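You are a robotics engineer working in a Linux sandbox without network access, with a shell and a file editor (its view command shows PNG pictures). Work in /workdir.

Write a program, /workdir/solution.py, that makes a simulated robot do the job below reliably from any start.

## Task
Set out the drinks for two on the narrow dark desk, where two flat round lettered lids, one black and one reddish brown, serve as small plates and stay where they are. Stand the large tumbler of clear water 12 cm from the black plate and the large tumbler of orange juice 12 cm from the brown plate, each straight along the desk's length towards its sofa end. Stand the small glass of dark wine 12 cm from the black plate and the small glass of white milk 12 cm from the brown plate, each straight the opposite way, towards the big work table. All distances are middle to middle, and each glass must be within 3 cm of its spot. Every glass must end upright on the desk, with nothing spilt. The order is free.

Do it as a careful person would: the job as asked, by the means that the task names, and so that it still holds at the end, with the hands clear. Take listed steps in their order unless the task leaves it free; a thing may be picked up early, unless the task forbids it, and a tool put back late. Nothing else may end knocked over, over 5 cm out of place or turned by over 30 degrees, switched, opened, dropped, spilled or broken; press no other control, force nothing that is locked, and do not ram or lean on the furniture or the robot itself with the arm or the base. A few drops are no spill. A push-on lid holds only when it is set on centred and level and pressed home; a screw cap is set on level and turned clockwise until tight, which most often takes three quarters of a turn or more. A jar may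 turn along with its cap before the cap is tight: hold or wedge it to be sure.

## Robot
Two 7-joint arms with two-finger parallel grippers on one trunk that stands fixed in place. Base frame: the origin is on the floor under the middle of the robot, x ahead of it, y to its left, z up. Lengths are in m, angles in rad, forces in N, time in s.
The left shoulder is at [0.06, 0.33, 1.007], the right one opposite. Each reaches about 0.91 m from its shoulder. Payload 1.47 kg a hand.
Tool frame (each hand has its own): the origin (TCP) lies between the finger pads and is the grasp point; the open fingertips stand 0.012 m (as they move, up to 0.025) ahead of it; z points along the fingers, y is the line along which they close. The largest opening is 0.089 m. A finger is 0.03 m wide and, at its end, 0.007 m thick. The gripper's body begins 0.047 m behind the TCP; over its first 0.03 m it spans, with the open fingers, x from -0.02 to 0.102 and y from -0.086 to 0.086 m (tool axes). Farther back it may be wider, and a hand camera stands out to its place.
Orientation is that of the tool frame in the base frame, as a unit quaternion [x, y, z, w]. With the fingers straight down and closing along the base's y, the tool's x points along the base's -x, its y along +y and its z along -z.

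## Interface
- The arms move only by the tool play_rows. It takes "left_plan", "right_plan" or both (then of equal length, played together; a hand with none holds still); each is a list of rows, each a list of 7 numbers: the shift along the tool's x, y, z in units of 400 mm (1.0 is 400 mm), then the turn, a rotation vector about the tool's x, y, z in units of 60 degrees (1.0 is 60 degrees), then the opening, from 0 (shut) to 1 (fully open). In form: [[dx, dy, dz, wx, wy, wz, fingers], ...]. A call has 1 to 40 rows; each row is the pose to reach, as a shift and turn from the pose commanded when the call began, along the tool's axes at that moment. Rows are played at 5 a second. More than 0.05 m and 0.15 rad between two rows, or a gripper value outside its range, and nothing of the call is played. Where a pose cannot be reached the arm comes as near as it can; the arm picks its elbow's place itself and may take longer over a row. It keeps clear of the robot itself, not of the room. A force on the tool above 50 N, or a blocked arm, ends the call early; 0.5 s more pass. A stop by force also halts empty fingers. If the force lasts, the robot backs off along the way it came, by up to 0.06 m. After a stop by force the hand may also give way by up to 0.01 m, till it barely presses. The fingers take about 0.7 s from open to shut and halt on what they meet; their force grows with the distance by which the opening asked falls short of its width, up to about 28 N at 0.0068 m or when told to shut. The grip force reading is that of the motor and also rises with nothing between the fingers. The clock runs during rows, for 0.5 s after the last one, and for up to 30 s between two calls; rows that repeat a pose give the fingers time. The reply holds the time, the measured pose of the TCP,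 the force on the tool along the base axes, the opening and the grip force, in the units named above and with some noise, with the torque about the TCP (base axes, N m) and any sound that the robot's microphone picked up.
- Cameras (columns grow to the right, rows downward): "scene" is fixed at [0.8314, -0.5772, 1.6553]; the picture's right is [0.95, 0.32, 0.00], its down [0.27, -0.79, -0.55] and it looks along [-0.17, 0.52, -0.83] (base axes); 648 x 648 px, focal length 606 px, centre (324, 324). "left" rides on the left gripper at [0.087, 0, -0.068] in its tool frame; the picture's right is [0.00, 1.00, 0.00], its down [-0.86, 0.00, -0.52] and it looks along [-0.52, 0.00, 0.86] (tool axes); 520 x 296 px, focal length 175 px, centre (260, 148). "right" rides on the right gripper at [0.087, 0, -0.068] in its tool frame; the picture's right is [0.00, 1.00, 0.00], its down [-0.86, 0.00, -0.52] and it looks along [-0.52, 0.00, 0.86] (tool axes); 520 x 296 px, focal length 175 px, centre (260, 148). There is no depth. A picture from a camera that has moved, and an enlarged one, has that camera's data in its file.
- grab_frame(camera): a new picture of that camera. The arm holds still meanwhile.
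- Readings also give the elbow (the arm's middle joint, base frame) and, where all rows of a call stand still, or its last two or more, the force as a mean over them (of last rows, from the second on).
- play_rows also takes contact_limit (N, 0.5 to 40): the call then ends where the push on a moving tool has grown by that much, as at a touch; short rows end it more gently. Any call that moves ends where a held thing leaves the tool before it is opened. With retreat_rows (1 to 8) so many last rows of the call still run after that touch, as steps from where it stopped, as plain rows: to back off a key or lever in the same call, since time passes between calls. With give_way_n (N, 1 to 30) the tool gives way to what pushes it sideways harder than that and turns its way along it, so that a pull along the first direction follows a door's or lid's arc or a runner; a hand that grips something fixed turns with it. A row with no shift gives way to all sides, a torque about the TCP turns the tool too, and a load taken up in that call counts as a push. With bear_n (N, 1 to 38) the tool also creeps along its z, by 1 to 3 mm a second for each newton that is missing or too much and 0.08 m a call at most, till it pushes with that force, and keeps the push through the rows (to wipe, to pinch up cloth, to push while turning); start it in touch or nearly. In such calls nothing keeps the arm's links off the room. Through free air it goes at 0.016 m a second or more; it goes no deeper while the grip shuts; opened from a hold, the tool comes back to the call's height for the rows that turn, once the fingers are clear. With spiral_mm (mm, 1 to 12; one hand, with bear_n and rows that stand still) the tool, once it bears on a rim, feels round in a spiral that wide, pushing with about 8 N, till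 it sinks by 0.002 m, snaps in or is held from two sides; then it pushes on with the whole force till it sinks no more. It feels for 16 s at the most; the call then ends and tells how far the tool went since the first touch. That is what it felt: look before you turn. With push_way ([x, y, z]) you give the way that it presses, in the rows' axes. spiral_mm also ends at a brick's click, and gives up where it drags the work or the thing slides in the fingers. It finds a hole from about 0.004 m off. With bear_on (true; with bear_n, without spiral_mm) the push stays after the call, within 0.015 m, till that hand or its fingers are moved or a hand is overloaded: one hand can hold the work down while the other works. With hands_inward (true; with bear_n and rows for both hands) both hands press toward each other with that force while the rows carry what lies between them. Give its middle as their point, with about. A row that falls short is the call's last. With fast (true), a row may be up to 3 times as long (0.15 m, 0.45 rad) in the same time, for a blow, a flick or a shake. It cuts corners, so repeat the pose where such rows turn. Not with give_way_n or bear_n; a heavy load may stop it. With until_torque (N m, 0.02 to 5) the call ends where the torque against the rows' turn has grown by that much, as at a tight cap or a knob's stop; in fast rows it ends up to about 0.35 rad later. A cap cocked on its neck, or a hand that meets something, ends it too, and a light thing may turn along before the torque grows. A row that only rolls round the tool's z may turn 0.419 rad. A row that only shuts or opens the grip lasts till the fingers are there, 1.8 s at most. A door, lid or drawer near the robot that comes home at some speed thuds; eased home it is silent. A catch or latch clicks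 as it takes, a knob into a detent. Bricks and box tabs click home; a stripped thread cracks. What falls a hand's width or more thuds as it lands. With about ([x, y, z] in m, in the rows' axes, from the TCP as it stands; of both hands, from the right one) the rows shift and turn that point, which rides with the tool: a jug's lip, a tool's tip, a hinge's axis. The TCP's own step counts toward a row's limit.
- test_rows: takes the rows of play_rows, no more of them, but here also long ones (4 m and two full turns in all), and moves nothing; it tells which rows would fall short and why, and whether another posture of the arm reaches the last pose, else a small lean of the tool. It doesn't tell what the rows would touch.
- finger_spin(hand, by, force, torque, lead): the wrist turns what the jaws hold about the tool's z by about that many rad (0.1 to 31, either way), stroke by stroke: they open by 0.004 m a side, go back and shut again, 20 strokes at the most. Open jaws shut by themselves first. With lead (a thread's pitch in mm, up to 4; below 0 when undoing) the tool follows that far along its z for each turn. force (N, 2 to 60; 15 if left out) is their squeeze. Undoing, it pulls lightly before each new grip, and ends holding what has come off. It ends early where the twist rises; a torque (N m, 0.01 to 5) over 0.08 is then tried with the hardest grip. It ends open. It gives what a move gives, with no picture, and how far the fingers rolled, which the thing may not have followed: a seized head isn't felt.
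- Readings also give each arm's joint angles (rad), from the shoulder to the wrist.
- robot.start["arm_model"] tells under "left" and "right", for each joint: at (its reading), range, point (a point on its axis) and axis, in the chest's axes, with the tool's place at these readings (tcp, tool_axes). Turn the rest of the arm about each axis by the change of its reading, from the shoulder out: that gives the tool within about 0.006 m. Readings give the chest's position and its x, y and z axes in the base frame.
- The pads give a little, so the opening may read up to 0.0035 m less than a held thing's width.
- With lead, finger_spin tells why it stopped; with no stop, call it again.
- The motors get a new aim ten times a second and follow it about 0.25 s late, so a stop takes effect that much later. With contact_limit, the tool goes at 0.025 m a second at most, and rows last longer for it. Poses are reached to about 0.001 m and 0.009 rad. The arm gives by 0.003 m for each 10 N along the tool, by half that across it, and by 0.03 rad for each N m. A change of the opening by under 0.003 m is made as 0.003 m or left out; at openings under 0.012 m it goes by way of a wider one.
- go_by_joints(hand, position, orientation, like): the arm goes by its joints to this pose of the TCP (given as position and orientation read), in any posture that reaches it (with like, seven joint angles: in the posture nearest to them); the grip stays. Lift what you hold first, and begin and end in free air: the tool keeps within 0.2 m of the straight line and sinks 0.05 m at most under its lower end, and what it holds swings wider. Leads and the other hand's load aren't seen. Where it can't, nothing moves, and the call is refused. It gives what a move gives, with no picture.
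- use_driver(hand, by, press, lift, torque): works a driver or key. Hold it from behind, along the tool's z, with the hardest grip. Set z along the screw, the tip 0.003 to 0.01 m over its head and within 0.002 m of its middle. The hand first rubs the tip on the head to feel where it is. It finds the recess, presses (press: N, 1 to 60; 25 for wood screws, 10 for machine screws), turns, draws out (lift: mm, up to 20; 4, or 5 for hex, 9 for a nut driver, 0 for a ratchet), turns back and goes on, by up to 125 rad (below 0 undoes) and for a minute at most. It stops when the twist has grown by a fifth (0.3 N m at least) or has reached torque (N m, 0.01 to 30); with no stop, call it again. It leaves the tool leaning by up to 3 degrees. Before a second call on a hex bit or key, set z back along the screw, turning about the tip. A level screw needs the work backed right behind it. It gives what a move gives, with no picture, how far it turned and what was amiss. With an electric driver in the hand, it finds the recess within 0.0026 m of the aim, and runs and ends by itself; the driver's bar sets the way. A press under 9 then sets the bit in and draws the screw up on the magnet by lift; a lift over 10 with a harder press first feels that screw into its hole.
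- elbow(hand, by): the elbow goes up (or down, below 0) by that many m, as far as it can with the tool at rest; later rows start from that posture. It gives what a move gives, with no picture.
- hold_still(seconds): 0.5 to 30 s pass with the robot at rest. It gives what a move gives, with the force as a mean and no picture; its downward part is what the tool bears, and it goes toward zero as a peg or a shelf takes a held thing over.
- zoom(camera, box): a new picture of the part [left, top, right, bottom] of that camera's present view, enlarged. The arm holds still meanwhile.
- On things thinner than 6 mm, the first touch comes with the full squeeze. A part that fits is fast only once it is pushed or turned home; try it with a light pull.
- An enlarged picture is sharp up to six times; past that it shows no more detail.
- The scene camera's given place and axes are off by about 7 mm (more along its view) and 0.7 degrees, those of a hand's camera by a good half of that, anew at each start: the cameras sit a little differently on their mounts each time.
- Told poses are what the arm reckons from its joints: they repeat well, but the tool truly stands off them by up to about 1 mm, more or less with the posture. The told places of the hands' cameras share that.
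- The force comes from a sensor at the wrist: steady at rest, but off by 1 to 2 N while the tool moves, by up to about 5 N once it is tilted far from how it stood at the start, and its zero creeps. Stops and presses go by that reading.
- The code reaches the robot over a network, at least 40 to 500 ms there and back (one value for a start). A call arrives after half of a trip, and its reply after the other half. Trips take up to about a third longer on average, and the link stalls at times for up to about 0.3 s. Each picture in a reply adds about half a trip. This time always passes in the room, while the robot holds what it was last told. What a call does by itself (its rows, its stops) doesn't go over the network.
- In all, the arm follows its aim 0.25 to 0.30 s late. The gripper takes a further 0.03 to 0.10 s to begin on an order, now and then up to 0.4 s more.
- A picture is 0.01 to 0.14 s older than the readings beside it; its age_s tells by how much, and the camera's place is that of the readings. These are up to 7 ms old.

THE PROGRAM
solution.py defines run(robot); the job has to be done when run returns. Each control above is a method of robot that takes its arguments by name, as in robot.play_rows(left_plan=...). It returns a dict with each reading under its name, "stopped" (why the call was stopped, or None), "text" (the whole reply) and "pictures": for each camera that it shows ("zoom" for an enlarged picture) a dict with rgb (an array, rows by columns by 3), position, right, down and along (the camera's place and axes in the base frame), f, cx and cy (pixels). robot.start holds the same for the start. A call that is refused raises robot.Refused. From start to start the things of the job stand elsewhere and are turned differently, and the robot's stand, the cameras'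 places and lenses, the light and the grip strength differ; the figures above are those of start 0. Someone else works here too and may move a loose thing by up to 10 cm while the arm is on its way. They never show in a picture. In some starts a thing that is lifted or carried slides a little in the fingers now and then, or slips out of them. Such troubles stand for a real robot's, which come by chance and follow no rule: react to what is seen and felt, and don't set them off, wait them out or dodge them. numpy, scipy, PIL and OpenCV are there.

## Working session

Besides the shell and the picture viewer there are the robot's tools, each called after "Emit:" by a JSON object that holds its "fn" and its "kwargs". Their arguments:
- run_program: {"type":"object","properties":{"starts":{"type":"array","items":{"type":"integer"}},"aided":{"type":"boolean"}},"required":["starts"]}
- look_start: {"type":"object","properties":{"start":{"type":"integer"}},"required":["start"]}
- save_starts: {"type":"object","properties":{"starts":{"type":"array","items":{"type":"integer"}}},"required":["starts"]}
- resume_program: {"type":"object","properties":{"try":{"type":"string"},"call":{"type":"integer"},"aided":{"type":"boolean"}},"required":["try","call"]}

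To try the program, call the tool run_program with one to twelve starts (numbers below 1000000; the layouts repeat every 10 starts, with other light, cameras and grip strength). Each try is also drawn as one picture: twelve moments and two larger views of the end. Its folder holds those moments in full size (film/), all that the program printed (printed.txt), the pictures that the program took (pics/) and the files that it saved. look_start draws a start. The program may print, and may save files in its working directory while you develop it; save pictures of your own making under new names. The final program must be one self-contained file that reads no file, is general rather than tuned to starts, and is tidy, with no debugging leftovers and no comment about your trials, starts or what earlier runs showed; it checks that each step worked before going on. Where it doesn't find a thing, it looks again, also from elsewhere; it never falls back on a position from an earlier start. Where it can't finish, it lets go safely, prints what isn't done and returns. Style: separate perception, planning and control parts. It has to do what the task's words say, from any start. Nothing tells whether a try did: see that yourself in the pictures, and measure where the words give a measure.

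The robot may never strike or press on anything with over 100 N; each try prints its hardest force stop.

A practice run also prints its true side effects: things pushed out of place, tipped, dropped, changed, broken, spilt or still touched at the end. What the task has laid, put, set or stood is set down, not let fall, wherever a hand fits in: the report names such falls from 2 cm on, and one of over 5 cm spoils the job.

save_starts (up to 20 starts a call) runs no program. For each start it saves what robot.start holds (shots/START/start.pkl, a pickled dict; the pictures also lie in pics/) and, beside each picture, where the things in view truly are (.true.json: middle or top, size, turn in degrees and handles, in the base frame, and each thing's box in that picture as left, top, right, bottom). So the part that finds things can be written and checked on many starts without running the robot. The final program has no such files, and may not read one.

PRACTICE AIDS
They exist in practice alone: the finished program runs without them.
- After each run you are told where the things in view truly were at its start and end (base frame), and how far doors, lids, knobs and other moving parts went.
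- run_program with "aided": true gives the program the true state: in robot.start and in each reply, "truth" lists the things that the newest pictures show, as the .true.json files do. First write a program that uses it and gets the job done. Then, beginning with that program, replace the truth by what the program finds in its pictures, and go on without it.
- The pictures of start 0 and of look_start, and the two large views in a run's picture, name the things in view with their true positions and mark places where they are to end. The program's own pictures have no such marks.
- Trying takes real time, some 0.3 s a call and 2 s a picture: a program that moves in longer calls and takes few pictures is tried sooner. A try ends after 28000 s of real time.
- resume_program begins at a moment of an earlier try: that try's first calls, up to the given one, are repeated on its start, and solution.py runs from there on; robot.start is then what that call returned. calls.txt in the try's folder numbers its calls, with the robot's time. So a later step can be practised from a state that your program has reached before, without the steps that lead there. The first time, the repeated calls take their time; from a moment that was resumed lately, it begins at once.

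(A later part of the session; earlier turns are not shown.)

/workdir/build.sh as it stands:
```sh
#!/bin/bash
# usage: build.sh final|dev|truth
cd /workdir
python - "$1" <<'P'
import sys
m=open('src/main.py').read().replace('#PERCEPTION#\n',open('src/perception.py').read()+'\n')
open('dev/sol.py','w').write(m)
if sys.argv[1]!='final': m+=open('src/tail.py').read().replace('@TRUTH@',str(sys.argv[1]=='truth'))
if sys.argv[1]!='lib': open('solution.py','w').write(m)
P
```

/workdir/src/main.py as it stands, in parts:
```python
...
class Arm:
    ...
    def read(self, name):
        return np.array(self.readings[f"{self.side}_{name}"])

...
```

```bash
cd /workdir && cat src/perception.py; cat src/tail.py
```

```text
COARSE, FINE = 0.002, 0.001  # cell sizes of the plan views in which rims are sought
SEARCH_SPAN = 0.62  # how far along the desk things are sought, either way

# The front corner of a finger's tip and the rear corner of its pad, in the tool frame.
FINGER_TIP = np.array([0.0147, 0.04985, 0.0120])
PAD_CORNER = np.array([-0.0130, 0.04452, 0.0099])


class View:
    """A picture together with the camera that took it."""

    def __init__(self, picture):
        self.rgb = np.asarray(picture["rgb"], np.uint8)
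        self.grey = cv2.cvtColor(self.rgb, cv2.COLOR_RGB2GRAY).astype(np.float32)
        self.shade = np.log(self.grey + 15)
        self.origin = np.array(picture["position"], float)
        self.axes = np.column_stack([picture["right"], picture["down"], picture["along"]])
        self.focal = picture["f"]
        self.centre = np.array([picture["cx"], picture["cy"]]) - 0.5
        self.clear = np.zeros(self.grey.shape, np.uint8)
        self.clear[2:-2, 2:-2] = 1

    def pixels(self, points):
        local = (points - self.origin) @ self.axes
        return self.centre + self.focal * local[..., :2] / np.maximum(local[..., 2:], 1e-4)

    def plan(self, image, grid, height):
        """Redraw an image on a level grid; also tells which of its cells are in sight."""
        points = np.concatenate([grid, np.full(grid.shape[:-1] + (1,), height)], axis=-1)
        pixels = self.pixels(points).clip(-9, 9999).astype(np.float32)
        return (cv2.remap(image, pixels, None, cv2.INTER_LINEAR, borderMode=cv2.BORDER_REPLICATE),
                cv2.remap(self.clear, pixels, None, cv2.INTER_NEAREST) > 0)

    def hide(self, points):
        """Mark the outline of these points as blocking the view."""
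        ahead = points[(points - self.origin) @ self.axes[:, 2] > 0.005]
        if len(ahead):
            cv2.fillConvexPoly(self.clear, cv2.convexHull(self.pixels(ahead).astype(np.int32)), 0)


class HandView(View):
    """A hand camera's view, corrected for its mount, without what the hand covers."""

    def __init__(self, picture, tool_position, tool_turn, opening, mount_error):
        super().__init__(picture)
        self.tool_position, self.tool_turn = tool_position, tool_turn
        self.origin, self.axes = self.remounted(mount_error)
        for box in finger_boxes(opening):
            self.hide(tool_position + corners(box) @ tool_turn.T)
        self.clear[max(int(self.centre[1] + 0.78 * self.focal), 0):] = 0

    def remounted(self, error):
        """The camera's place and axes after a shift and a turn in the tool frame."""
        turn = Rotation.from_rotvec(self.tool_turn @ error[3:]).as_matrix()
        return self.origin + self.tool_turn @ error[:3], turn @ self.axes


def finger_marks(view, side):
    """Where one dark finger shows against the wall: the column and row of its tip and
    the column of its inner edge, in focal lengths from the picture's centre."""
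    zoom = 4
    grey = cv2.resize(cv2.GaussianBlur(view.grey, (0, 0), 0.7), None, fx=zoom, fy=zoom)
    focal, (cx, cy) = view.focal * zoom, (view.centre + 0.5) * zoom
    left, right = sorted(int(cx + side * share * focal) for share in (0.2, 0.7))
    top, bottom = int(cy + 0.05 * focal), int(cy + 0.5 * focal)
    window = grey[max(top, 0):bottom, max(left, 0):right]
    middle = (np.median(window[:int(0.02 * focal)]) + np.percentile(window, 5)) / 2
    labels, blobs = ndimage.label(window < middle)
    if blobs == 0:
        return None
    finger = labels == 1 + np.bincount(labels.ravel())[1:].argmax()
    tip = np.argmax(finger.sum(axis=1) > 0.02 * focal)
    tip_columns = np.flatnonzero(finger[tip + int(0.012 * focal):][:1].any(axis=0))
    if len(tip_columns) == 0:
        return None
    columns = np.flatnonzero(finger[tip:tip + int(0.2 * focal)].any(axis=0))
    inner = columns[-1] + 1 if side < 0 else columns[0]
    return np.array([left + tip_columns.mean() + 0.5 - cx, top + tip - cy, left + inner - cx]) / focal


def measure_mount_error(view):
    """The shift and turn of a hand camera that explain where it sees the open fingers."""
    marks = {side: finger_marks(view, side) for side in (-1, 1)}
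    if any(mark is None for mark in marks.values()):
        return None

    def misfit(error):
        origin, axes = view.remounted(error)
        misses = []
        for side, seen in marks.items():
            points = np.array([FINGER_TIP, PAD_CORNER]) * (1, side, 1) @ view.tool_turn.T
            tip, corner = (view.tool_position + points - origin) @ axes
            misses.append(np.array([*tip[:2] / tip[2], corner[0] / corner[2]]) - seen)
        return np.concatenate([np.ravel(misses) / 0.001, error / 0.003])

    fit = least_squares(misfit, np.zeros(6), x_scale=0.001)
    return fit.x if np.abs(fit.fun).max() < 6 else None


def find_desk(views, yaws):
    """Find the dark band between two parallel edges, a desk's depth apart."""
    step = 0.004
    distances = np.arange(0.2, 1.4, step)
    depth = int(DESK_DEPTH / step)
    shades = [cv2.GaussianBlur(view.shade, (0, 0), 0.8) for view in views]
    best, least = None, 1.0
    for yaw in yaws:
        grid = Desk(yaw, 0.0).grid(distances, np.arange(-0.6, 0.6, 0.01))
        rise = samples = 0
        for view, shade in zip(views, shades):
            plan, seen = view.plan(shade, grid, DESK_TOP)
            seen = seen[2:] & seen[:-2]
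            rise = rise + (np.tanh((plan[2:] - plan[:-2]) / 0.15) * seen).sum(axis=1)
            samples = samples + seen.sum(axis=1)
        rise = rise / np.maximum(samples, 40)
        scores = rise[depth:] + ndimage.maximum_filter1d(-rise, 13)[:-depth]
        if scores.max() > least:
            least = scores.max()
            best = Desk(yaw, distances[scores.argmax()] - step)
    return best


def ring_scores(view, grid, radius, height):
    """For each cell, how well the edges round it follow a level circle of this radius
    (0 to 1, summed over the part in sight), and the share of the circle in sight."""
    plan, seen = view.plan(view.shade, grid, DESK_TOP + height)
    if not seen.any():
        return np.zeros(seen.shape), np.zeros(seen.shape)
    down, right = np.gradient(cv2.GaussianBlur(plan, (0, 0), 0.6))
    power = down ** 2 + right ** 2
    weight = seen / (power + 4 * np.median(power[seen]) + 1e-9)
    cell = length(grid[1, 0] - grid[0, 0])
    size = int(radius / cell) + 4
    rows, columns = np.mgrid[-size:size + 1, -size:size + 1] * cell
    ring = np.clip((0.002 - np.abs(np.hypot(rows, columns) - radius)) / cell + 0.5, 0, 1)
    ring /= ring.sum()
    angle = 2 * np.arctan2(columns, rows)

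    def gather(image, kernel):
        return cv2.filter2D(image.astype(np.float32), -1, kernel.astype(np.float32),
                            borderType=cv2.BORDER_CONSTANT)

    return (gather((down ** 2 - right ** 2) * weight, ring * np.cos(angle))
            + gather(2 * down * right * weight, ring * np.sin(angle))), gather(seen, ring)


def steepness(view, places, height):
    """A weight that is 1 straight below the camera and falls off for slanting looks."""
    drop = view.origin[2] - DESK_TOP - height
    return (drop / np.hypot(length(places - view.origin[:2]), drop)) ** 3


def shape_fit(view, grid, shape):
    """The ring scores and shares of a shape's rim and face, added up."""
    return np.add(ring_scores(view, grid, shape.rim, shape.height),
                  ring_scores(view, grid, shape.face, shape.level))


def view_scores(view, grid, shape):
    """For each cell, how well the shape fits there in one view."""
    score, share = shape_fit(view, grid, shape)
    return score / (share + 0.6)


def survey_scores(views, grid, shape):
    """For each cell, how well the shape fits there in all views, above all the steep ones."""
    score, share = sum(steepness(view, grid, shape.level) * shape_fit(view, grid, shape)
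                       for view in views)
    return score / (share + 0.3)


def summit(scores, grid, allowed):
    """The highest allowed score and its place, found to a fraction of a cell."""
    row, column = np.unravel_index(np.where(allowed, scores, -1).argmax(), scores.shape)
    around = np.s_[max(row - 1, 0):row + 2, max(column - 1, 0):column + 2]
    weights = np.maximum(scores[around] - 0.6 * scores[row, column], 1e-9)
    return scores[row, column], np.average(grid[around].reshape(-1, 2), 0, weights.ravel())


def patch(centre, half, cell):
    """A square plan grid round a place."""
    steps = np.arange(-int(half / cell), int(half / cell) + 1) * cell
    return centre + np.stack(np.meshgrid(steps, steps, indexing="ij"), axis=-1)


def cylinder(place, shape, lift=0.0):
    """Points round the foot and the top of a thing."""
    circle = place + (shape.radius + 0.005) * unit(np.linspace(0, 2 * np.pi, 24))
    return np.array([[*point, DESK_TOP + height] for point in circle
                     for height in (0, shape.height + lift)])


def has_room(grid, shape, desk, things):
    """The cells where this shape could stand on the desk beside the known things."""
    room = ((np.abs(desk.depth(grid) - DESK_DEPTH / 2) < DESK_DEPTH / 2 - 0.015)
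            & (np.abs(desk.offset(grid)) < SEARCH_SPAN))
    for name, place in things.items():
        room &= length(grid - place) > shape.radius + SHAPES[name].radius - 0.008
    return room


def face_colour(views, place, shape):
    """The red, green and blue of a drink or of a lid's face, averaged over the views."""
    grid = patch(place, 0.6 * shape.face, COARSE)
    total = weight = 1e-9
    for view in views:
        colours, seen = view.plan(view.rgb, grid, DESK_TOP + shape.level)
        if seen.any():
            share = seen.mean() * steepness(view, place, shape.level)
            total, weight = total + share * np.median(colours[seen], axis=0), weight + share
    return np.ones(3) * total / weight


def redness(colour):
    return np.log((colour[0] + 10) / (colour[1:].mean() + 10))


def lightness(colour):
    return np.log(colour.mean() + 10)


# What to seek, plainest first, and the trait that picks it out among finds of its shape.
SEARCH_ORDER = (("brown lid", redness), ("black lid", None), ("juice", redness),
                ("milk", lightness), ("water", None), ("wine", None))
LEAST_SCORES = {LID: 0.5, TUMBLER: 0.26, SMALL_GLASS: 0.26}
STRANGER_SCORES = {LID: 0.35, TUMBLER: 0.2, SMALL_GLASS: 0.29}
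# The first of each pair must exceed the second in this trait by so much.
CONTRASTS = (("brown lid", "black lid", redness, 0.12), ("juice", "water", redness, 0.35),
             ("milk", "wine", lightness, 0.5))


def find_things(views, desk):
    """The places of the lids and glasses by name; what is in doubt is left out.
    Each find is blanked in the views, so that its edges mislead no later search."""
    grid = desk.grid(np.arange(-0.03, DESK_DEPTH + 0.03, COARSE),
                     np.arange(-SEARCH_SPAN - 0.045, SEARCH_SPAN + 0.045, COARSE))
    things, colours = {}, {}
    for name, trait in SEARCH_ORDER:
        shape = SHAPES[name]
        scores, room = survey_scores(views, grid, shape), has_room(grid, shape, desk, things)
        finds = []
        for _ in range(3 if trait else 1):
            score, place = summit(scores, grid, room)
            room &= length(grid - place) > 1.8 * shape.radius
            if score > LEAST_SCORES[shape]:
                finds.append((place, face_colour(views, place, shape)))
        if finds:
            things[name], colours[name] = max(finds, key=lambda f: trait(f[1]) if trait else 0)
            for view in views:
                view.hide(cylinder(things[name], shape))
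    return {name: things[name] for *pair, trait, margin in CONTRASTS for name in pair
            if set(pair) <= set(things) and trait(colours[pair[0]]) > trait(colours[pair[1]]) + margin}


def locate(view, name, expected, slack):
    """The place of a glass in a close view, or None if it is not near the expected one."""
    shape = SHAPES[name]
    grid = patch(expected, shape.radius + 0.05, FINE)
    score, place = summit(view_scores(view, grid, shape), grid, length(grid - expected) < 0.045)
    return place if score > 0.18 and length(place - expected) < slack else None


def find_stranger(view, desk, things, held, ahead):
    """The place of a glass or a lid that shows where none is known and where the held
    glass is about to go, or None."""
    known = {**things, held: view.tool_position[:2]}
    for name, place in known.items():
        view.hide(cylinder(place, SHAPES[name], lift=0.025 if name == held else 0.0))
    grid = patch(ahead, 0.16, COARSE)
    for shape, least in STRANGER_SCORES.items():
        near = length(grid - ahead) < SHAPES[held].radius + shape.radius + 0.03
        score, place = summit(view_scores(view, grid, shape), grid,
                              near & has_room(grid, shape, desk, known))
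        if score > least:
            return place
    return None


# ---- development harness ----
import pickle, time
LOG = []
TRUTH = {}
USE_TRUTH = @TRUTH@
NAMES = {"tumbler": ("water", "juice"), "crystal candle holder": ("wine", "milk")}
class Spy:
    def __init__(s, robot):
        s._r = robot; s.start = robot.start; s.Refused = robot.Refused
    def __getattr__(s, name):
        f = getattr(s._r, name)
        def call(**kw):
            try:
                r = f(**kw)
            except s.Refused as e:
                LOG.append(dict(kind="refused", name=name, kw=kw, text=str(e))); raise
            LOG.append(dict(kind="call", name=name, kw=kw, reply={k: v for k, v in r.items() if k != "pictures"}))
            return r
        return call
_hv = HandView.__init__
def _hv2(self, *a):
    import inspect
    _hv(self, *a); self.truth = LOG[-1]["reply"].get("truth") if LOG else None
    LOG.append(dict(kind="view", args=a, truth=self.truth, by=[f.function for f in inspect.stack(0)[2:4]]))
HandView.__init__ = _hv2
def _wrap(name):
    f = globals()[name]
    def g(*a):
        r = f(*a); LOG.append(dict(kind=name, args=[x for x in a if isinstance(x, (str, float, np.ndarray, dict))], result=(r.yaw, r.front) if isinstance(r, Desk) else r)); return r
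    globals()[name] = g
if USE_TRUTH:
    def find_things(views, desk):
        found = {}
        seen = {}
        for v in views:
            for o in v.truth:
                if "centre" in o and (o["name"] in NAMES or o["name"] in ("polish tin lid", "wax tin lid")):
                    seen.setdefault((o["name"], round(o["centre"][0], 2), round(o["centre"][1], 2)), np.array(o["centre"][:2]))
        def colour(p, shape):
            v = min(views, key=lambda v: length(v.origin[:2] - p) + (0 if v.plan(v.rgb, patch(p, .012), DESK_TOP + shape.level)[1].all() else 1))
            return v.plan(v.rgb, patch(p, .012), DESK_TOP + shape.level)[0].reshape(-1, 3).mean(0)
        for kind, names in NAMES.items():
            ps = []
            for k, p in seen.items():
                if k[0] == kind and all(length(p - q) > .03 for q in ps): ps.append(p)
            ps.sort(key=lambda p: colour(p, SHAPES[names[0]])[0])
            if len(ps) == 2: found.update(zip(names, ps))
        for k, p in seen.items():
            if k[0] == "polish tin lid": found["black lid"] = p
            if k[0] == "wax tin lid": found["brown lid"] = p
        return found
for _n in ("find_things", "find_desk", "locate", "measure_mount_error", "find_stranger"):
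    _wrap(_n)
_nm = Planner.next_move
def _nm2(self):
    t = time.time(); m = _nm(self); LOG.append(dict(kind="move", move=m and tuple(m), things=self.things, time=time.time() - t)); return m
Planner.next_move = _nm2
_run = run
def run(robot):
    try:
        _run(Spy(robot))
    finally:
        pickle.dump(LOG, open("log.pkl", "wb"))
```

```bash
cd /workdir && sed -n 330,348p src/main.py && ./build.sh dev && python -c "import ast;ast.parse(open('solution.py').read())" && ls && cat dev/ana.py
```

```text
        bounds = ((0.0, DESK_DEPTH + WALL_GAP - desk.depth(places)),
                  (np.pi / 2, self.stretch[1] + 0.12 - desk.offset(places)),
                  (-np.pi / 2, desk.offset(places) - self.stretch[0] + 0.12))
        return np.min([room - np.interp(desk.yaw + way - headings, angles, extents, period=2 * np.pi)
                       for way, room in bounds], axis=0)


def after(move, things):
    return {**things, move.name: move.path[-1, :2]}


def lattice(through, low, high):
    """Values from low to high, one path cell apart and in step with `through`."""
    first = through + np.ceil((low - through) / PATH_CELL) * PATH_CELL
    return np.arange(first, high, PATH_CELL)


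def cheapest_path(risk, first_cell, start_costs, end_costs):
    """Search the grid of places and swings; gives the cost and the path's indices."""
build.sh
dev
pics
runs
shots
solution.py
src
start0
import sys; sys.path.insert(0,'dev')
from data import *
np.set_printoptions(precision=1,suppress=True,linewidth=200)
for run in sys.argv[1:]:
    L=load(run); print('==',run); held=None; prev=L[0]['T']; line=''; empty=None; closed=False
    for i,e in enumerate(L):
        if e['kind']=='move':
            if line: print(line)
            if not e['move']: continue
            held=e['move'][1]; side=e['move'][2]; line='%4d %-5s %s %2.0f:'%(i,held,side[0],np.degrees(e['move'][3])); closed=False
        if e['kind']=='locate': line+=' loc %s'%('None' if e['result'] is None else '%.1f'%(1e3*length(e['result']-e['T'][held][:2])))
        if e['kind']=='call':
            r=e['reply']
            if held and side+'_width' in r:
                w=r[side+'_width']; z=r[side+'_position'][2]
                if e['name']=='hold_still':
                    f=r[side+'_mean force'][2]
                    if not closed: empty=f; z0=z
                    else: line+=' W%.1f'%(empty-f)
                if e['name']=='play_rows' and side+'_plan' in e['kw']:
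                    c=e['kw'][side+'_plan'][-1][6]<.5
                    if c and not closed: line+=' close %.1f'%(w*1e3)
                    if closed and not c: line+=' open@%.1f'%((z-z0)*1e3)
                    closed=c
                if r['stopped']: line+=' STOP(%s)'%('touch' if 'as much as was asked' in r['stopped'] else r['stopped'])
            if closed and e['name']=='grab_frame':
                line+=' [h%.0f t%s]'%(1e3*(e['T'][held][2]-DESK_TOP-SHAPES[held].height/2),max([o.get('tilt',0) for o in r.get('truth',[]) if o['name'] in KIND] or ['?']))
            for n in prev:
                d=length(e['T'][n]-prev[n])
                if d>.002 and n!=held: line+=' !!%s moved %.0f at %d'%(n,d*1e3,i)
            prev=e['T']
    print(line)
```

Emit:
{"fn": "run_program", "kwargs": {"starts": [57,82,91,72,76,49,88,61,60,84], "aided": true}}

```text
start 57: the program ran to its end; ended at 353 s after 226 calls; force stops 0; side effects: none; picture: runs/018_start57/film.png
truly, at the start (base frame, m): tumbler middle [0.814, 0.195, 0.786], turned 29.0 degrees; narrow desk top top [0.73, 0.05, 0.74], turned 180.0 degrees; tumbler middle [0.636, -0.101, 0.786], turned 12.0 degrees; crystal candle holder middle [0.619, 0.35, 0.769], turned 104.0 degrees; crystal candle holder middle [0.558, 0.079, 0.769], turned 74.0 degrees; wax tin lid middle [0.772, -0.224, 0.744], turned 180.0 degrees; desk drawer middle [0.676, -0.101, 0.673], slid to 0.0 (shut 0.0, open 0.3)
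truly, at the end (base frame, m): tumbler middle [0.833, 0.226, 0.786], turned 31.0 degrees; narrow desk top top [0.73, 0.05, 0.74], turned 180.0 degrees; tumbler middle [0.773, -0.343, 0.786], turned -11.0 degrees; crystal candle holder middle [0.831, 0.469, 0.769], turned 112.0 degrees; crystal candle holder middle [0.771, -0.104, 0.769], turned 53.0 degrees
truly, parts that move: desk drawer slides from 0 (shut) to 300 (open) mm: 0 at the start, 0 to 0 on the way, 0 at the end; speaker volume down key slides from 0 (shut) to 2 (open) mm: -0 at the start, -0 to -0 on the way, -0 at the end; speaker volume up key slides from 0 (shut) to 2 (open) mm: -0 at the start, -0 to -0 on the way, -0 at the end; speaker power key slides from 0 (shut) to 2 (open) mm: -0 at the start, -0 to -0 on the way, -0 at the end; speaker play key slides from 0 (shut) to 2 (open) mm: -0 at the start, -0 to -0 on the way, -0 at the end
All four drinks stand on their spots.

start 82: the program ran to its end; ended at 410 s after 275 calls; force stops 0; side effects: none; picture: runs/018_start82/film.png
truly, at the start (base frame, m): tumbler middle [0.435, 0.68, 0.786], turned -45.0 degrees; narrow desk top top [0.516, 0.516, 0.74], turned -135.0 degrees; tumbler middle [0.66, 0.238, 0.786], turned -93.0 degrees; crystal candle holder middle [0.305, 0.647, 0.769], turned -164.0 degrees; crystal candle holder middle [0.513, 0.425, 0.769], turned -25.0 degrees; polish tin lid middle [0.611, 0.662, 0.744], turned -135.0 degrees
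truly, at the end (base frame, m): tumbler middle [0.699, 0.573, 0.786], turned -40.0 degrees; narrow desk top top [0.516, 0.516, 0.74], turned -135.0 degrees; tumbler middle [0.851, 0.289, 0.786], turned -86.0 degrees; crystal candle holder middle [0.53, 0.746, 0.769], turned -176.0 degrees; crystal candle holder middle [0.682, 0.459, 0.769], turned -20.0 degrees
truly, parts that move: desk drawer slides from 0 (shut) to 300 (open) mm: 0 at the start, 0 to 0 on the way, 0 at the end; speaker power key slides from 0 (shut) to 2 (open) mm: -0 at the start, -0 to -0 on the way, -0 at the end
All four drinks stand on their spots.

start 91: the program ran to its end; ended at 347 s after 215 calls; force stops 0; side effects: none; picture: runs/018_start91/film.png
truly, at the start (base frame, m): tumbler middle [0.634, 0.118, 0.786], turned 135.0 degrees; narrow desk top top [0.73, 0.05, 0.74], turned 180.0 degrees; tumbler middle [0.662, -0.364, 0.786], turned 28.0 degrees; crystal candle holder middle [0.856, 0.326, 0.769], turned -169.0 degrees; crystal candle holder middle [0.642, -0.035, 0.769], turned -99.0 degrees; desk drawer middle [0.676, -0.101, 0.673], slid to 0.0 (shut 0.0, open 0.3); polish tin lid middle [0.674, 0.251, 0.744], turned 180.0 degrees; wax tin lid middle [0.863, -0.061, 0.744], turned 180.0 degrees
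truly, at the end (base frame, m): tumbler middle [0.673, 0.131, 0.786], turned 137.0 degrees; narrow desk top top [0.73, 0.05, 0.74], turned 180.0 degrees; tumbler middle [0.863, -0.181, 0.786], turned 42.0 degrees; crystal candle holder middle [0.673, 0.373, 0.769], turned -164.0 degrees; crystal candle holder middle [0.852, 0.06, 0.769], turned -98.0 degrees
truly, parts that move: desk drawer slides from 0 (shut) to 300 (open) mm: 0 at the start, 0 to 0 on the way, 0 at the end; speaker play key slides from 0 (shut) to 2 (open) mm: -0 at the start, -0 to -0 on the way, -0 at the end; speaker power key slides from 0 (shut) to 2 (open) mm: -0 at the start, -0 to -0 on the way, -0 at the end; speaker volume down key slides from 0 (shut) to 2 (open) mm: -0 at the start, -0 to -0 on the way, -0 at the end; speaker volume up key slides from 0 (shut) to 2 (open) mm: -0 at the start, -0 to -0 on the way, -0 at the end
All four drinks stand on their spots.

start 72: the program ran to its end; ended at 456 s after 278 calls; force stops 0; side effects: none; picture: runs/018_start72/film.png
truly, at the start (base frame, m): tumbler middle [0.435, 0.68, 0.786], turned -45.0 degrees; narrow desk top top [0.516, 0.516, 0.74], turned -135.0 degrees; tumbler middle [0.66, 0.238, 0.786], turned -93.0 degrees; crystal candle holder middle [0.305, 0.647, 0.769], turned -164.0 degrees; crystal candle holder middle [0.513, 0.425, 0.769], turned -25.0 degrees
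truly, at the end (base frame, m): tumbler middle [0.699, 0.578, 0.786], turned -55.0 degrees; narrow desk top top [0.516, 0.516, 0.74], turned -135.0 degrees; tumbler middle [0.852, 0.291, 0.786], turned -86.0 degrees; crystal candle holder middle [0.529, 0.748, 0.769], turned -176.0 degrees; crystal candle holder middle [0.681, 0.461, 0.769], turned -24.0 degrees
truly, parts that move: desk drawer slides from 0 (shut) to 300 (open) mm: 0 at the start, 0 to 0 on the way, 0 at the end
All four drinks stand on their spots.

start 76: the program ran to its end; ended at 387 s after 237 calls; force stops 0; side effects: none; picture: runs/018_start76/film.png
truly, at the start (base frame, m): tumbler middle [0.713, -0.139, 0.786], turned 16.0 degrees; narrow desk top top [0.73, -0.05, 0.74], turned 180.0 degrees; tumbler middle [0.612, -0.42, 0.786], turned 171.0 degrees; crystal candle holder middle [0.574, 0.147, 0.769], turned 91.0 degrees; crystal candle holder middle [0.709, -0.246, 0.769], turned -165.0 degrees
truly, at the end (base frame, m): tumbler middle [0.717, -0.098, 0.786], turned -5.0 degrees; narrow desk top top [0.73, -0.05, 0.74], turned 180.0 degrees; tumbler middle [0.763, -0.461, 0.786], turned 168.0 degrees; crystal candle holder middle [0.708, 0.145, 0.769], turned 92.0 degrees; crystal candle holder middle [0.763, -0.222, 0.769], turned -140.0 degrees
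truly, parts that move: desk drawer slides from 0 (shut) to 300 (open) mm: 0 at the start, 0 to 0 on the way, 0 at the end; speaker power key slides from 0 (shut) to 2 (open) mm: -0 at the start, -0 to -0 on the way, -0 at the end; speaker play key slides from 0 (shut) to 2 (open) mm: -0 at the start, -0 to -0 on the way, -0 at the end
Looking again after trouble with the wine: the hand does not bear its weight
Looking again after trouble with the juice: the hand does not bear its weight
All four drinks stand on their spots.

start 49: the program ran to its end; ended at 424 s after 222 calls; force stops 0; side effects: none; picture: runs/018_start49/film.png
truly, at the start (base frame, m): tumbler middle [0.614, 0.178, 0.786], turned 178.0 degrees; narrow desk top top [0.73, 0.05, 0.74], turned 180.0 degrees; tumbler middle [0.638, -0.215, 0.786], turned 7.0 degrees; crystal candle holder middle [0.712, 0.368, 0.769], turned -47.0 degrees; crystal candle holder middle [0.553, -0.045, 0.769], turned -145.0 degrees; wax dauber middle [0.525, 0.8, 0.769], turned 180.0 degrees; tin of shoe polish middle [0.53, 0.89, 0.749], turned 180.0 degrees; desk drawer middle [0.676, -0.101, 0.673], slid to 0.0 (shut 0.0, open 0.3); polish dauber middle [0.61, 0.83, 0.769], turned 180.0 degrees; wax tin lid middle [0.781, -0.1, 0.744], turned 180.0 degrees
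truly, at the end (base frame, m): tumbler middle [0.872, 0.082, 0.786], turned 176.0 degrees; narrow desk top top [0.73, 0.05, 0.74], turned 180.0 degrees; tumbler middle [0.781, -0.219, 0.786], turned 5.0 degrees; crystal candle holder middle [0.869, 0.322, 0.769], turned -50.0 degrees; crystal candle holder middle [0.779, 0.021, 0.769], turned -150.0 degrees
truly, parts that move: desk drawer slides from 0 (shut) to 300 (open) mm: 0 at the start, 0 to 0 on the way, 0 at the end; speaker power key slides from 0 (shut) to 2 (open) mm: -0 at the start, -0 to -0 on the way, -0 at the end; speaker play key slides from 0 (shut) to 2 (open) mm: -0 at the start, -0 to -0 on the way, -0 at the end; speaker volume down key slides from 0 (shut) to 2 (open) mm: -0 at the start, -0 to -0 on the way, -0 at the end; speaker volume up key slides from 0 (shut) to 2 (open) mm: -0 at the start, -0 to -0 on the way, -0 at the end
All four drinks stand on their spots.

start 88: the program ran to its end; ended at 416 s after 219 calls; force stops 0; side effects: none; picture: runs/018_start88/film.png
truly, at the start (base frame, m): tumbler middle [0.731, -0.093, 0.786], turned -47.0 degrees; narrow desk top top [0.73, -0.05, 0.74], turned 180.0 degrees; tumbler middle [0.638, -0.432, 0.786], turned 70.0 degrees; crystal candle holder middle [0.618, 0.19, 0.769], turned -35.0 degrees; crystal candle holder middle [0.644, -0.25, 0.769], turned -135.0 degrees
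truly, at the end (base frame, m): tumbler middle [0.878, 0.131, 0.786], turned -27.0 degrees; narrow desk top top [0.73, -0.05, 0.74], turned 180.0 degrees; tumbler middle [0.741, -0.418, 0.786], turned 72.0 degrees; crystal candle holder middle [0.875, 0.369, 0.769], turned -19.0 degrees; crystal candle holder middle [0.74, -0.178, 0.769], turned -133.0 degrees
truly, parts that move: desk drawer slides from 0 (shut) to 300 (open) mm: 0 at the start, 0 to 0 on the way, 0 at the end; speaker power key slides from 0 (shut) to 2 (open) mm: -0 at the start, -0 to -0 on the way, -0 at the end; speaker play key slides from 0 (shut) to 2 (open) mm: -0 at the start, -0 to -0 on the way, -0 at the end
All four drinks stand on their spots.

start 61: the program ran to its end; ended at 373 s after 209 calls; force stops 0; side effects: none; picture: runs/018_start61/film.png
truly, at the start (base frame, m): tumbler middle [0.634, 0.118, 0.786], turned 135.0 degrees; narrow desk top top [0.73, 0.05, 0.74], turned 180.0 degrees; tumbler middle [0.662, -0.364, 0.786], turned 28.0 degrees; crystal candle holder middle [0.856, 0.326, 0.769], turned -169.0 degrees; crystal candle holder middle [0.642, -0.035, 0.769], turned -99.0 degrees; desk drawer middle [0.676, -0.101, 0.673], slid to 0.0 (shut 0.0, open 0.3); polish tin lid middle [0.674, 0.251, 0.744], turned 180.0 degrees
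truly, at the end (base frame, m): tumbler middle [0.679, 0.128, 0.786], turned 137.0 degrees; narrow desk top top [0.73, 0.05, 0.74], turned 180.0 degrees; tumbler middle [0.865, -0.182, 0.786], turned 37.0 degrees; crystal candle holder middle [0.673, 0.37, 0.769], turned -170.0 degrees; crystal candle holder middle [0.854, 0.058, 0.769], turned -98.0 degrees
truly, parts that move: desk drawer slides from 0 (shut) to 300 (open) mm: 0 at the start, 0 to 0 on the way, 0 at the end; speaker play key slides from 0 (shut) to 2 (open) mm: -0 at the start, -0 to -0 on the way, -0 at the end; speaker power key slides from 0 (shut) to 2 (open) mm: -0 at the start, -0 to -0 on the way, -0 at the end; speaker volume down key slides from 0 (shut) to 2 (open) mm: -0 at the start, -0 to -0 on the way, -0 at the end; speaker volume up key slides from 0 (shut) to 2 (open) mm: -0 at the start, -0 to -0 on the way, -0 at the end
Looking again after trouble with the water: the hand does not bear its weight
All four drinks stand on their spots.

start 60: the program ran to its end; ended at 433 s after 298 calls; force stops 0; side effects: none; picture: runs/018_start60/film.png
truly, at the start (base frame, m): tumbler middle [0.637, 0.023, 0.786], turned 69.0 degrees; narrow desk top top [0.73, 0.0, 0.74], turned 180.0 degrees; tumbler middle [0.621, -0.171, 0.786], turned -59.0 degrees; crystal candle holder middle [0.608, 0.278, 0.769], turned -82.0 degrees; crystal candle holder middle [0.821, 0.034, 0.769], turned -177.0 degrees; desk drawer middle [0.676, -0.151, 0.673], slid to 0.0 (shut 0.0, open 0.3)
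truly, at the end (base frame, m): tumbler middle [0.819, 0.166, 0.786], turned 85.0 degrees; narrow desk top top [0.73, 0.0, 0.74], turned 180.0 degrees; tumbler middle [0.842, -0.418, 0.786], turned -84.0 degrees; crystal candle holder middle [0.819, 0.406, 0.769], turned -70.0 degrees; crystal candle holder middle [0.84, -0.178, 0.769], turned 168.0 degrees
truly, parts that move: desk drawer slides from 0 (shut) to 300 (open) mm: 0 at the start, 0 to 0 on the way, 0 at the end; speaker power key slides from 0 (shut) to 2 (open) mm: -0 at the start, -0 to -0 on the way, -0 at the end; speaker play key slides from 0 (shut) to 2 (open) mm: -0 at the start, -0 to -0 on the way, -0 at the end; speaker volume down key slides from 0 (shut) to 2 (open) mm: -0 at the start, -0 to -0 on the way, -0 at the end
Looking again after trouble with the wine: the hand does not bear its weight
Looking again after trouble with the juice: the hand does not bear its weight
All four drinks stand on their spots.

start 84: the program ran to its end; ended at 397 s after 235 calls; force stops 0; side effects: none; picture: runs/018_start84/film.png
truly, at the start (base frame, m): tumbler middle [0.708, -0.137, 0.786], turned -24.0 degrees; narrow desk top top [0.73, 0.0, 0.74], turned 180.0 degrees; tumbler middle [0.625, -0.387, 0.786], turned 21.0 degrees; crystal candle holder middle [0.612, 0.159, 0.769], turned 42.0 degrees; crystal candle holder middle [0.76, -0.017, 0.769], turned -3.0 degrees
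truly, at the end (base frame, m): tumbler middle [0.905, 0.131, 0.786], turned -1.0 degrees; narrow desk top top [0.73, 0.0, 0.74], turned 180.0 degrees; tumbler middle [0.835, -0.354, 0.786], turned 24.0 degrees; crystal candle holder middle [0.907, 0.37, 0.769], turned 62.0 degrees; crystal candle holder middle [0.831, -0.114, 0.769], turned -11.0 degrees
truly, parts that move: desk drawer slides from 0 (shut) to 300 (open) mm: 0 at the start, 0 to 0 on the way, 0 at the end; speaker power key slides from 0 (shut) to 2 (open) mm: -0 at the start, -0 to -0 on the way, -0 at the end; speaker play key slides from 0 (shut) to 2 (open) mm: -0 at the start, -0 to -0 on the way, -0 at the end; speaker volume down key slides from 0 (shut) to 2 (open) mm: -0 at the start, -0 to -0 on the way, -0 at the end
All four drinks stand on their spots.
```

```bash
cd /workdir && python dev/ana.py runs/018_start{57,82,91,72,76,49,88,61,60,84} 2>&1 | cut -c1-330
```

```text
== runs/018_start57
  39 water l 25: loc 0.8 loc 0.5 close 79.0 W4.0 [h17 t0] W3.8 W3.8 STOP(touch) W0.4 STOP(touch) W-1.4 open@-0.1
  98 wine  l 25: loc 1.7 loc 0.5 close 60.8 W2.0 [h18 t1] W1.9 [h18 t0] W1.9 [h18 t0] W1.8 [h18 t1] W2.0 W2.0 STOP(touch) W-2.0 open@-0.1
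 172 juice r 15: loc 0.8 loc 0.7 close 78.3 W4.1 [h17 t1] W4.0 [h18 t0] W4.0 [h18 t0] W4.0 [h18 t1] W3.9 [h18 t0] W3.9 W3.9 STOP(touch) W0.4 STOP(touch) W-0.0 open@-2.7
 255 milk  r 15: loc 2.5 loc 2.6 close 61.9 W1.8 [h18 t1] W1.8 [h19 t0] W1.6 [h18 t0] W1.9 [h18 t0] W1.6 W1.7 STOP(touch) W-2.0 open@-0.1
 255 milk  r 15: loc 2.5 loc 2.6 close 61.9 W1.8 [h18 t1] W1.8 [h19 t0] W1.6 [h18 t0] W1.9 [h18 t0] W1.6 W1.7 STOP(touch) W-2.0 open@-0.1
== runs/018_start82
  39 wine  l  0: loc 2.5 loc 2.8 close 60.9 W1.9 [h17 t1] W1.8 [h18 t0] W1.8 [h18 t0] W1.6 [h18 t0] W1.6 W1.7 STOP(touch) W-1.7 open@-1.1
 113 juice l 25: loc 1.0 loc 1.0 close 78.9 W3.9 [h17 t1] W3.9 [h18 t0] W3.8 [h18 t0] W3.8 W3.8 STOP(touch) W0.4 STOP(touch) W-1.9 open@-0.3
 184 milk  l 15: loc 2.1 loc 0.3 close 61.9 W2.2 [h18 t0] W2.0 [h19 t1] W1.9 [h18 t0] W2.1 W2.1 STOP(touch) W-1.9 open@0.7
 252 water l 45: loc 1.0 loc 0.8 close 79.2 W4.3 [h17 t0] W4.1 [h15 t1] W4.2 [h16 t1] W4.1 [h14 t1] W4.3 [h15 t1] W4.3 W4.3 STOP(touch) W-1.6 open@3.8
 333 wine  l 45: loc 2.2 loc 1.6 close 61.5 W1.5 [h18 t0] W1.7 [h18 t1] W1.6 [h18 t0] W1.5 W1.5 STOP(touch) W-3.1 open@0.5
 333 wine  l 45: loc 2.2 loc 1.6 close 61.5 W1.5 [h18 t0] W1.7 [h18 t1] W1.6 [h18 t0] W1.5 W1.5 STOP(touch) W-3.1 open@0.5
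== runs/018_start91
  39 water l 15: loc 1.3 loc 2.1 close 76.7 W4.2 [h18 t0] W4.2 W4.2 STOP(touch) W0.4 STOP(touch) W-1.0 open@0.1
  98 wine  l 25: loc 0.6 loc 0.6 close 62.0 W1.7 [h17 t0] W1.7 [h17 t1] W1.7 [h17 t1] W1.9 W1.9 STOP(touch) W-2.1 open@-0.3
 166 juice r 35: loc 0.9 loc 1.0 close 78.5 W4.0 [h17 t0] W4.0 [h18 t1] W4.0 [h17 t0] W3.9 [h18 t1] W3.9 W3.9 STOP(touch) W-1.1 open@0.0
 240 milk  l 35: loc 1.0 loc 1.0 close 60.7 W1.9 [h18 t0] W1.9 [h19 t1] W1.9 [h18 t0] W2.0 [h19 t0] W2.0 W2.0 STOP(touch) W-1.8 open@-0.8
 240 milk  l 35: loc 1.0 loc 1.0 close 60.7 W1.9 [h18 t0] W1.9 [h19 t1] W1.9 [h18 t0] W2.0 [h19 t0] W2.0 W2.0 STOP(touch) W-1.8 open@-0.8
== runs/018_start72
  41 wine  l  0: loc 2.6 loc 8.3 close 60.8 W1.8 [h17 t0] W1.9 [h18 t0] W1.8 [h18 t1] W1.9 [h18 t0] W1.9 W1.9 STOP(touch) W-2.1 open@0.0
 115 milk  l 15: loc 1.9 loc 1.0 close 61.9 W2.0 [h18 t1] W2.0 [h18 t0] W1.9 [h18 t1] W1.8 W1.8 STOP(touch) W-2.0 open@-1.0
 183 water l 45: loc 0.5 loc 0.6 close 77.9 W4.1 [h17 t0] W3.9 [h17 t0] W3.8 [h18 t0] W3.8 [h18 t0] W4.0 [h17 t0] W4.0 W4.0 STOP(touch) W-1.6 open@0.0
 264 wine  l 55: loc 3.2 loc 1.7 close 61.6 W1.9 [h18 t0] W1.6 [h18 t0] W1.7 [h18 t0] W1.6 W1.6 STOP(touch) W-2.8 open@-0.1
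 333 juice l 25: loc 0.3 loc 1.0 close 78.7 W3.9 [h18 t1] W3.9 [h18 t0] W4.0 [h17 t1] W3.9 W3.9 STOP(touch) W0.5 STOP(touch) W-1.7 open@0.2
 333 juice l 25: loc 0.3 loc 1.0 close 78.7 W3.9 [h18 t1] W3.9 [h18 t0] W4.0 [h17 t1] W3.9 W3.9 STOP(touch) W0.5 STOP(touch) W-1.7 open@0.2
== runs/018_start76
  39 wine  l 15: loc 0.8 loc 1.3 close 61.6 W2.1 [h18 t0] W2.1 [h18 t1] W-2.0 W-2.3 open@18.5
  98 water r 15: loc 1.4 loc 1.2 close 78.4 W4.0 [h19 t0] W4.0 [h18 t0] W3.9 W3.9 STOP(touch) W0.6 STOP(touch) W0.4 STOP(touch) open@-1.8
 165 juice r 15: loc 0.5 loc 1.0 close 76.8 W4.1 [h19 t0] W-3.4 W-3.3 open@20.7
 218 juice r 25: loc 0.9 loc 0.2 close 77.2 W4.1 [h18 t1] W3.9 [h19 t1] W4.1 W4.1 STOP(touch) W0.5 STOP(touch) W-1.6 open@1.0
 283 milk  r 35: loc 0.2 loc 2.0 close 61.6 W1.6 [h18 t0] W1.8 [h18 t0] W1.8 W1.8 STOP(touch) W-2.3 open@0.6
 283 milk  r 35: loc 0.2 loc 2.0 close 61.6 W1.6 [h18 t0] W1.8 [h18 t0] W1.8 W1.8 STOP(touch) W-2.3 open@0.6
== runs/018_start49
  39 water l 45: loc 0.8 loc 0.2 close 79.2 W3.5 [h19 t0] W3.6 [h19 t0] W3.7 [h19 t0] W3.8 [h19 t0] W3.8 W3.8 STOP(touch) W-1.9 open@-0.7
 113 juice r 15: loc 0.7 loc 1.3 close 77.6 W4.0 [h19 t0] W3.9 [h17 t0] W3.9 W4.0 STOP(touch) W0.4 STOP(touch) W0.3 STOP(touch) open@0.4
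 180 wine  l 35: loc 2.0 loc 1.4 close 61.6 W1.6 [h18 t0] W1.6 [h18 t0] W1.7 [h18 t0] W1.5 W1.5 STOP(touch) W-2.7 open@-0.2
 249 milk  r 25: loc 1.9 loc 1.9 close 61.6 W2.0 [h17 t0] W2.0 [h18 t0] W2.0 [h17 t0] W1.9 [h18 t0] W1.8 W1.8 STOP(touch) W-2.1 open@0.7
 249 milk  r 25: loc 1.9 loc 1.9 close 61.6 W2.0 [h17 t0] W2.0 [h18 t0] W2.0 [h17 t0] W1.9 [h18 t0] W1.8 W1.8 STOP(touch) W-2.1 open@0.7
== runs/018_start88
  39 water l 45: loc 1.0 loc 0.2 close 79.2 W4.2 [h17 t0] W3.8 [h18 t0] W3.9 [h18 t0] W4.0 [h17 t0] W3.9 W3.9 STOP(touch) W-1.8 open@0.7
 113 wine  l 35: loc 1.1 loc 0.5 close 61.9 W1.8 [h17 t1] W1.9 [h17 t0] W2.0 [h17 t1] W1.9 [h17 t1] W2.0 [h17 t0] W1.9 W1.9 STOP(touch) W-2.3 open@1.2
 193 milk  r 15: loc 1.9 loc 0.1 close 61.9 W2.1 [h18 t1] W2.0 [h17 t1] W2.0 W2.0 STOP(touch) W-1.1 open@-0.5
 255 juice r 15: loc 1.5 loc 1.1 close 77.3 W4.2 [h17 t1] W4.0 [h17 t0] W3.9 W3.9 STOP(touch) W0.5 STOP(touch) W-1.6 open@-0.3
 255 juice r 15: loc 1.5 loc 1.1 close 77.3 W4.2 [h17 t1] W4.0 [h17 t0] W3.9 W3.9 STOP(touch) W0.5 STOP(touch) W-1.6 open@-0.3
== runs/018_start61
  39 water l 15: loc 1.3 loc 1.4 close 76.8 W4.1 [h17 t0] W-2.7 W-2.7 open@17.8
  92 wine  l 25: loc 1.6 loc 0.9 close 62.1 W1.8 [h17 t0] W1.7 [h17 t0] W1.6 [h17 t1] W1.8 W1.8 STOP(touch) W-2.5 open@1.9
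 160 juice r 35: loc 0.5 loc 0.5 close 78.4 W4.0 [h17 t0] W4.0 [h17 t0] W3.9 [h18 t0] W3.9 [h16 t1] W4.1 W4.1 STOP(touch) W-1.4 open@1.2
 234 milk  l 35: loc 0.4 loc 1.4 close 60.9 W1.6 [h17 t0] W1.7 [h17 t0] W1.6 [h18 t0] W1.7 [h18 t0] W1.8 W1.8 STOP(touch) W-2.4 open@0.2
 234 milk  l 35: loc 0.4 loc 1.4 close 60.9 W1.6 [h17 t0] W1.7 [h17 t0] W1.6 [h18 t0] W1.7 [h18 t0] W1.8 W1.8 STOP(touch) W-2.4 open@0.2
== runs/018_start60
  39 water l 25: loc 1.0 loc 1.0 close 78.3 W4.0 [h18 t0] W3.9 [h18 t1] W3.9 [h18 t1] W3.9 [h19 t0] W3.8 W3.8 STOP(touch) W0.1 STOP(touch) W-1.8 open@0.2
 116 wine  l 15: loc 0.5 loc 0.8 close 60.3 W2.0 [h18 t0] W-2.6 W-2.5 open@17.3
 169 wine  l 25: loc 0.3 loc 2.2 close 60.9 W2.0 [h19 t0] W1.9 [h19 t0] W1.9 [h19 t0] W1.8 W1.8 STOP(touch) W-1.9 open@0.0
 237 juice r 25: loc 0.2 loc 0.2 close 77.1 W3.8 [h17 t1] W-4.3 W-4.2 open@21.3
 290 juice r 35: loc 0.5 loc 1.0 close 77.1 W4.0 [h18 t0] W3.9 [h18 t1] W4.0 [h18 t1] W4.0 [h18 t0] W4.0 W4.0 STOP(touch) W0.6 STOP(touch) W-1.3 open@-0.6
 367 milk  r 45: loc 0.8 loc 0.9 close 61.2 W1.9 [h17 t1] W1.9 [h18 t0] W1.9 [h18 t0] W2.0 W2.0 STOP(touch) W-2.1 open@0.7
 367 milk  r 45: loc 0.8 loc 0.9 close 61.2 W1.9 [h17 t1] W1.9 [h18 t0] W1.9 [h18 t0] W2.0 W2.0 STOP(touch) W-2.1 open@0.7
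== runs/018_start84
  39 water l 55: loc 1.3 loc 0.7 close 79.2 W4.1 [h16 t0] W4.2 [h18 t0] W3.9 [h17 t0] W4.2 [h17 t0] W4.2 [h17 t0] W4.1 [h17 t0] W4.0 [h17 t0] W3.9 W3.9 STOP(touch) W-1.2 open@0.1
 131 wine  l 55: loc 1.0 loc 2.0 close 61.6 W1.7 [h17 t0] W1.9 [h17 t0] W1.9 [h18 t0] W1.7 [h17 t0] W1.6 [h17 t0] W1.8 W1.8 STOP(touch) W-2.5 open@-0.3
 211 juice r 25: loc 2.2 loc 1.3 close 77.2 W4.0 [h17 t0] W4.3 [h12 t1] W4.1 [h11 t1] W4.2 W4.2 STOP(touch) W0.7 STOP(touch) W-1.8 open@6.6
 282 milk  r 25: loc 2.1 loc 1.5 close 61.2 W1.8 [h17 t0] W1.7 [h17 t0] W1.5 W1.5 STOP(touch) W-2.3 open@0.1
 282 milk  r 25: loc 2.1 loc 1.5 close 61.2 W1.8 [h17 t0] W1.7 [h17 t0] W1.5 W1.5 STOP(touch) W-2.3 open@0.1
```

```bash
cd /workdir && python dev/f4.py runs/018_start{57,82,91,72,76,49,88,61,60,84} 2>&1 | cut -c1-220 | tail -70
```

```text
018_start57 err [2 2 1 1 1 4] true [0.69 0.73 0.50 0.57 0.42 0.28] false [0.38 0.38 0.24 0.19 0.18 0.16] trait [0.41 0.68 1.61] 4.2
018_start82 err [2 3 3 4 4 4] true [0.69 0.75 0.50 0.53 0.41 0.40] false [0.36 0.36 0.30 0.24 0.19 0.14] trait [0.42 0.73 1.44] 4.3
018_start91 err [0 1 2 2 2 3] true [0.68 0.73 0.53 0.50 0.43 0.38] false [0.43 0.43 0.21 0.22 0.19 0.18] trait [0.44 0.83 1.59] 4.0
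018_start72 err [1 2 2 2 2 4] true [0.71 0.78 0.54 0.53 0.40 0.39] false [0.43 0.43 0.34 0.24 0.19 0.17] trait [0.31 0.71 1.36] 4.2
018_start76 err [1 2 1 2 0 2] true [0.69 0.68 0.50 0.52 0.41 0.42] false [0.35 0.35 0.29 0.20 0.17 0.17] trait [0.43 0.57 1.36] 4.3
018_start49 err [1 2 1 2 1 3] true [0.73 0.73 0.57 0.51 0.43 0.37] false [0.38 0.38 0.24 0.24 0.19 0.18] trait [0.47 0.75 1.72] 4.1
018_start88 err [0 1 1 2 2 5] true [0.76 0.77 0.61 0.54 0.45 0.37] false [0.49 0.50 0.35 0.24 0.20 0.25] trait [0.20 0.60 1.50] 4.1
018_start61 err [1 1 2 2 1 3] true [0.67 0.69 0.52 0.48 0.44 0.37] false [0.34 0.34 0.21 0.21 0.17 0.16] trait [0.43 0.75 1.69] 4.3
018_start60 err [1 2 1 2 2 5] true [0.73 0.73 0.55 0.49 0.38 0.34] false [0.42 0.42 0.24 0.18 0.20 0.18] trait [0.49 0.66 1.29] 5.2
018_start84 err [4 3 3 5 3 4] true [0.73 0.69 0.56 0.50 0.42 0.33] false [0.44 0.44 0.28 0.19 0.17 0.17] trait [0.37 0.73 1.51] 4.5
```

```bash
cd /workdir && cat dev/f4.py dev/data.py dev/c3.py
```

```text
import sys,time; sys.path.insert(0,'dev')
from data import *
import sol
rec=[]; _s=sol.survey_scores
def s2(views,grid,shape):
    r=_s(views,grid,shape); rec.append((r,grid)); return r
sol.survey_scores=s2
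def ev(args,desk,T):
    rec.clear(); t=time.time(); F=find_things([HandView(*a) for a in args],desk); t=time.time()-t
    V=[HandView(*a) for a in args]; true=[];false=[];known={}
    for (n,_),(S,g) in zip(SEARCH_ORDER,rec):
        true.append(S[length(g-T[n])<.007].max()); room=has_room(g,SHAPES[n],desk,known)
        for o in T:
            if SHAPES[o] is SHAPES[n]: room&=length(g-T[o])>1.8*SHAPES[n].radius
        false.append(S[room].max()); known[n]=T[n]
    tr=[f(face_colour(V,T[a],SHAPES[a]))-f(face_colour(V,T[b],SHAPES[b])) for a,b,f,_ in CONTRASTS]
    return [1e3*length(F[n]-T[n]) if n in F else 999 for n,_ in SEARCH_ORDER],true,false,tr,t
if __name__=='__main__':
  np.set_printoptions(precision=2,suppress=True,linewidth=200,floatmode='fixed')
  for run in sys.argv[1:]:
    R=[ev(*s[:3]) for s in surveys(run)]
    if R: print(run.split('/')[1],'err',np.max([r[0] for r in R],0).astype(int),'true',np.min([r[1] for r in R],0),'false',np.max([r[2] for r in R],0),'trait',np.min([r[3] for r in R],0),'%.1f'%R[0][4],flush=True)
import sys,pickle,glob,numpy as np; sys.path.insert(0,'dev')
from sol import *
from p1 import LAY
from PIL import Image
KIND={'tumbler':('water','juice'),'crystal candle holder':('wine','milk'),'polish tin lid':('black lid',),'wax tin lid':('brown lid',)}
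def load(run):
    """yields events with tracked truth"""
    L=pickle.load(open(run+'/log.pkl','rb')); lay=int(run.split('start')[-1])%10
    l=np.array(LAY[lay]); T={n:np.array([*p,DESK_TOP+SHAPES[n].height/2]) for n,p in zip(['water','juice','wine','milk','black lid','brown lid'],l)}
    for e in L:
        tr=e['reply'].get('truth') if e['kind']=='call' else None
        for o in tr or []:
            if o['name'] in KIND and 'centre' in o:
                c=np.array(o['centre']); n=min(KIND[o['name']],key=lambda n:np.linalg.norm(T[n]-c)); T={**T,n:c}
        e['T']=T
    return L
def surveys(run):
    L=load(run); views=[]; out=[]
    for e in L:
        if e['kind']=='view' and 'survey' in e['by']: views.append(e['args'])
        if e['kind']=='find_desk' and e['result']: desk=Desk(*e['result'])
        if e['kind']=='find_things': out.append((views,desk,{n:p[:2] for n,p in e['T'].items()},e['result'])); views=[]
    return out
import sys; sys.path.insert(0,'dev')
from data import *
import time
C=pickle.load(open('dev/close.pkl','rb'))
rng=np.random.default_rng(0)
R={}
for c in C:
    v=HandView(*c['args']); sh=SHAPES[c['name']]
    exp=c['true']+rng.normal(0,.002,2)
    g=patch(exp,sh.radius+.05,FINE); t=time.time(); S=view_scores(v,g,sh); t=time.time()-t
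    sc,p=summit(S,g,length(g-exp)<.045)
    # best false: search centred 6 cm off in 8 directions, score of anything within 12 mm of the expected place
    f=0
    for a in np.arange(8)*np.pi/4:
        for d in (.06,.09):
            e2=c['true']+d*unit(a); g2=patch(e2,sh.radius+.05,FINE); s2,p2=summit(view_scores(v,g2,sh),g2,length(g2-e2)<.045)
            if length(p2-e2)<.012: f=max(f,s2)
    R.setdefault((c['name'],c['low']),[]).append([sc,1e3*length(p-c['true']),f,t])
for k in sorted(R):
    r=np.array(R[k]); print(k,len(r),'score min %.2f mean %.2f | err mean %.1f max %.1f | false max %.2f | t %.3f'%(r[:,0].min(),r[:,0].mean(),r[:,1].mean(),r[:,1].max(),r[:,2].max(),r[:,3].mean()))
```

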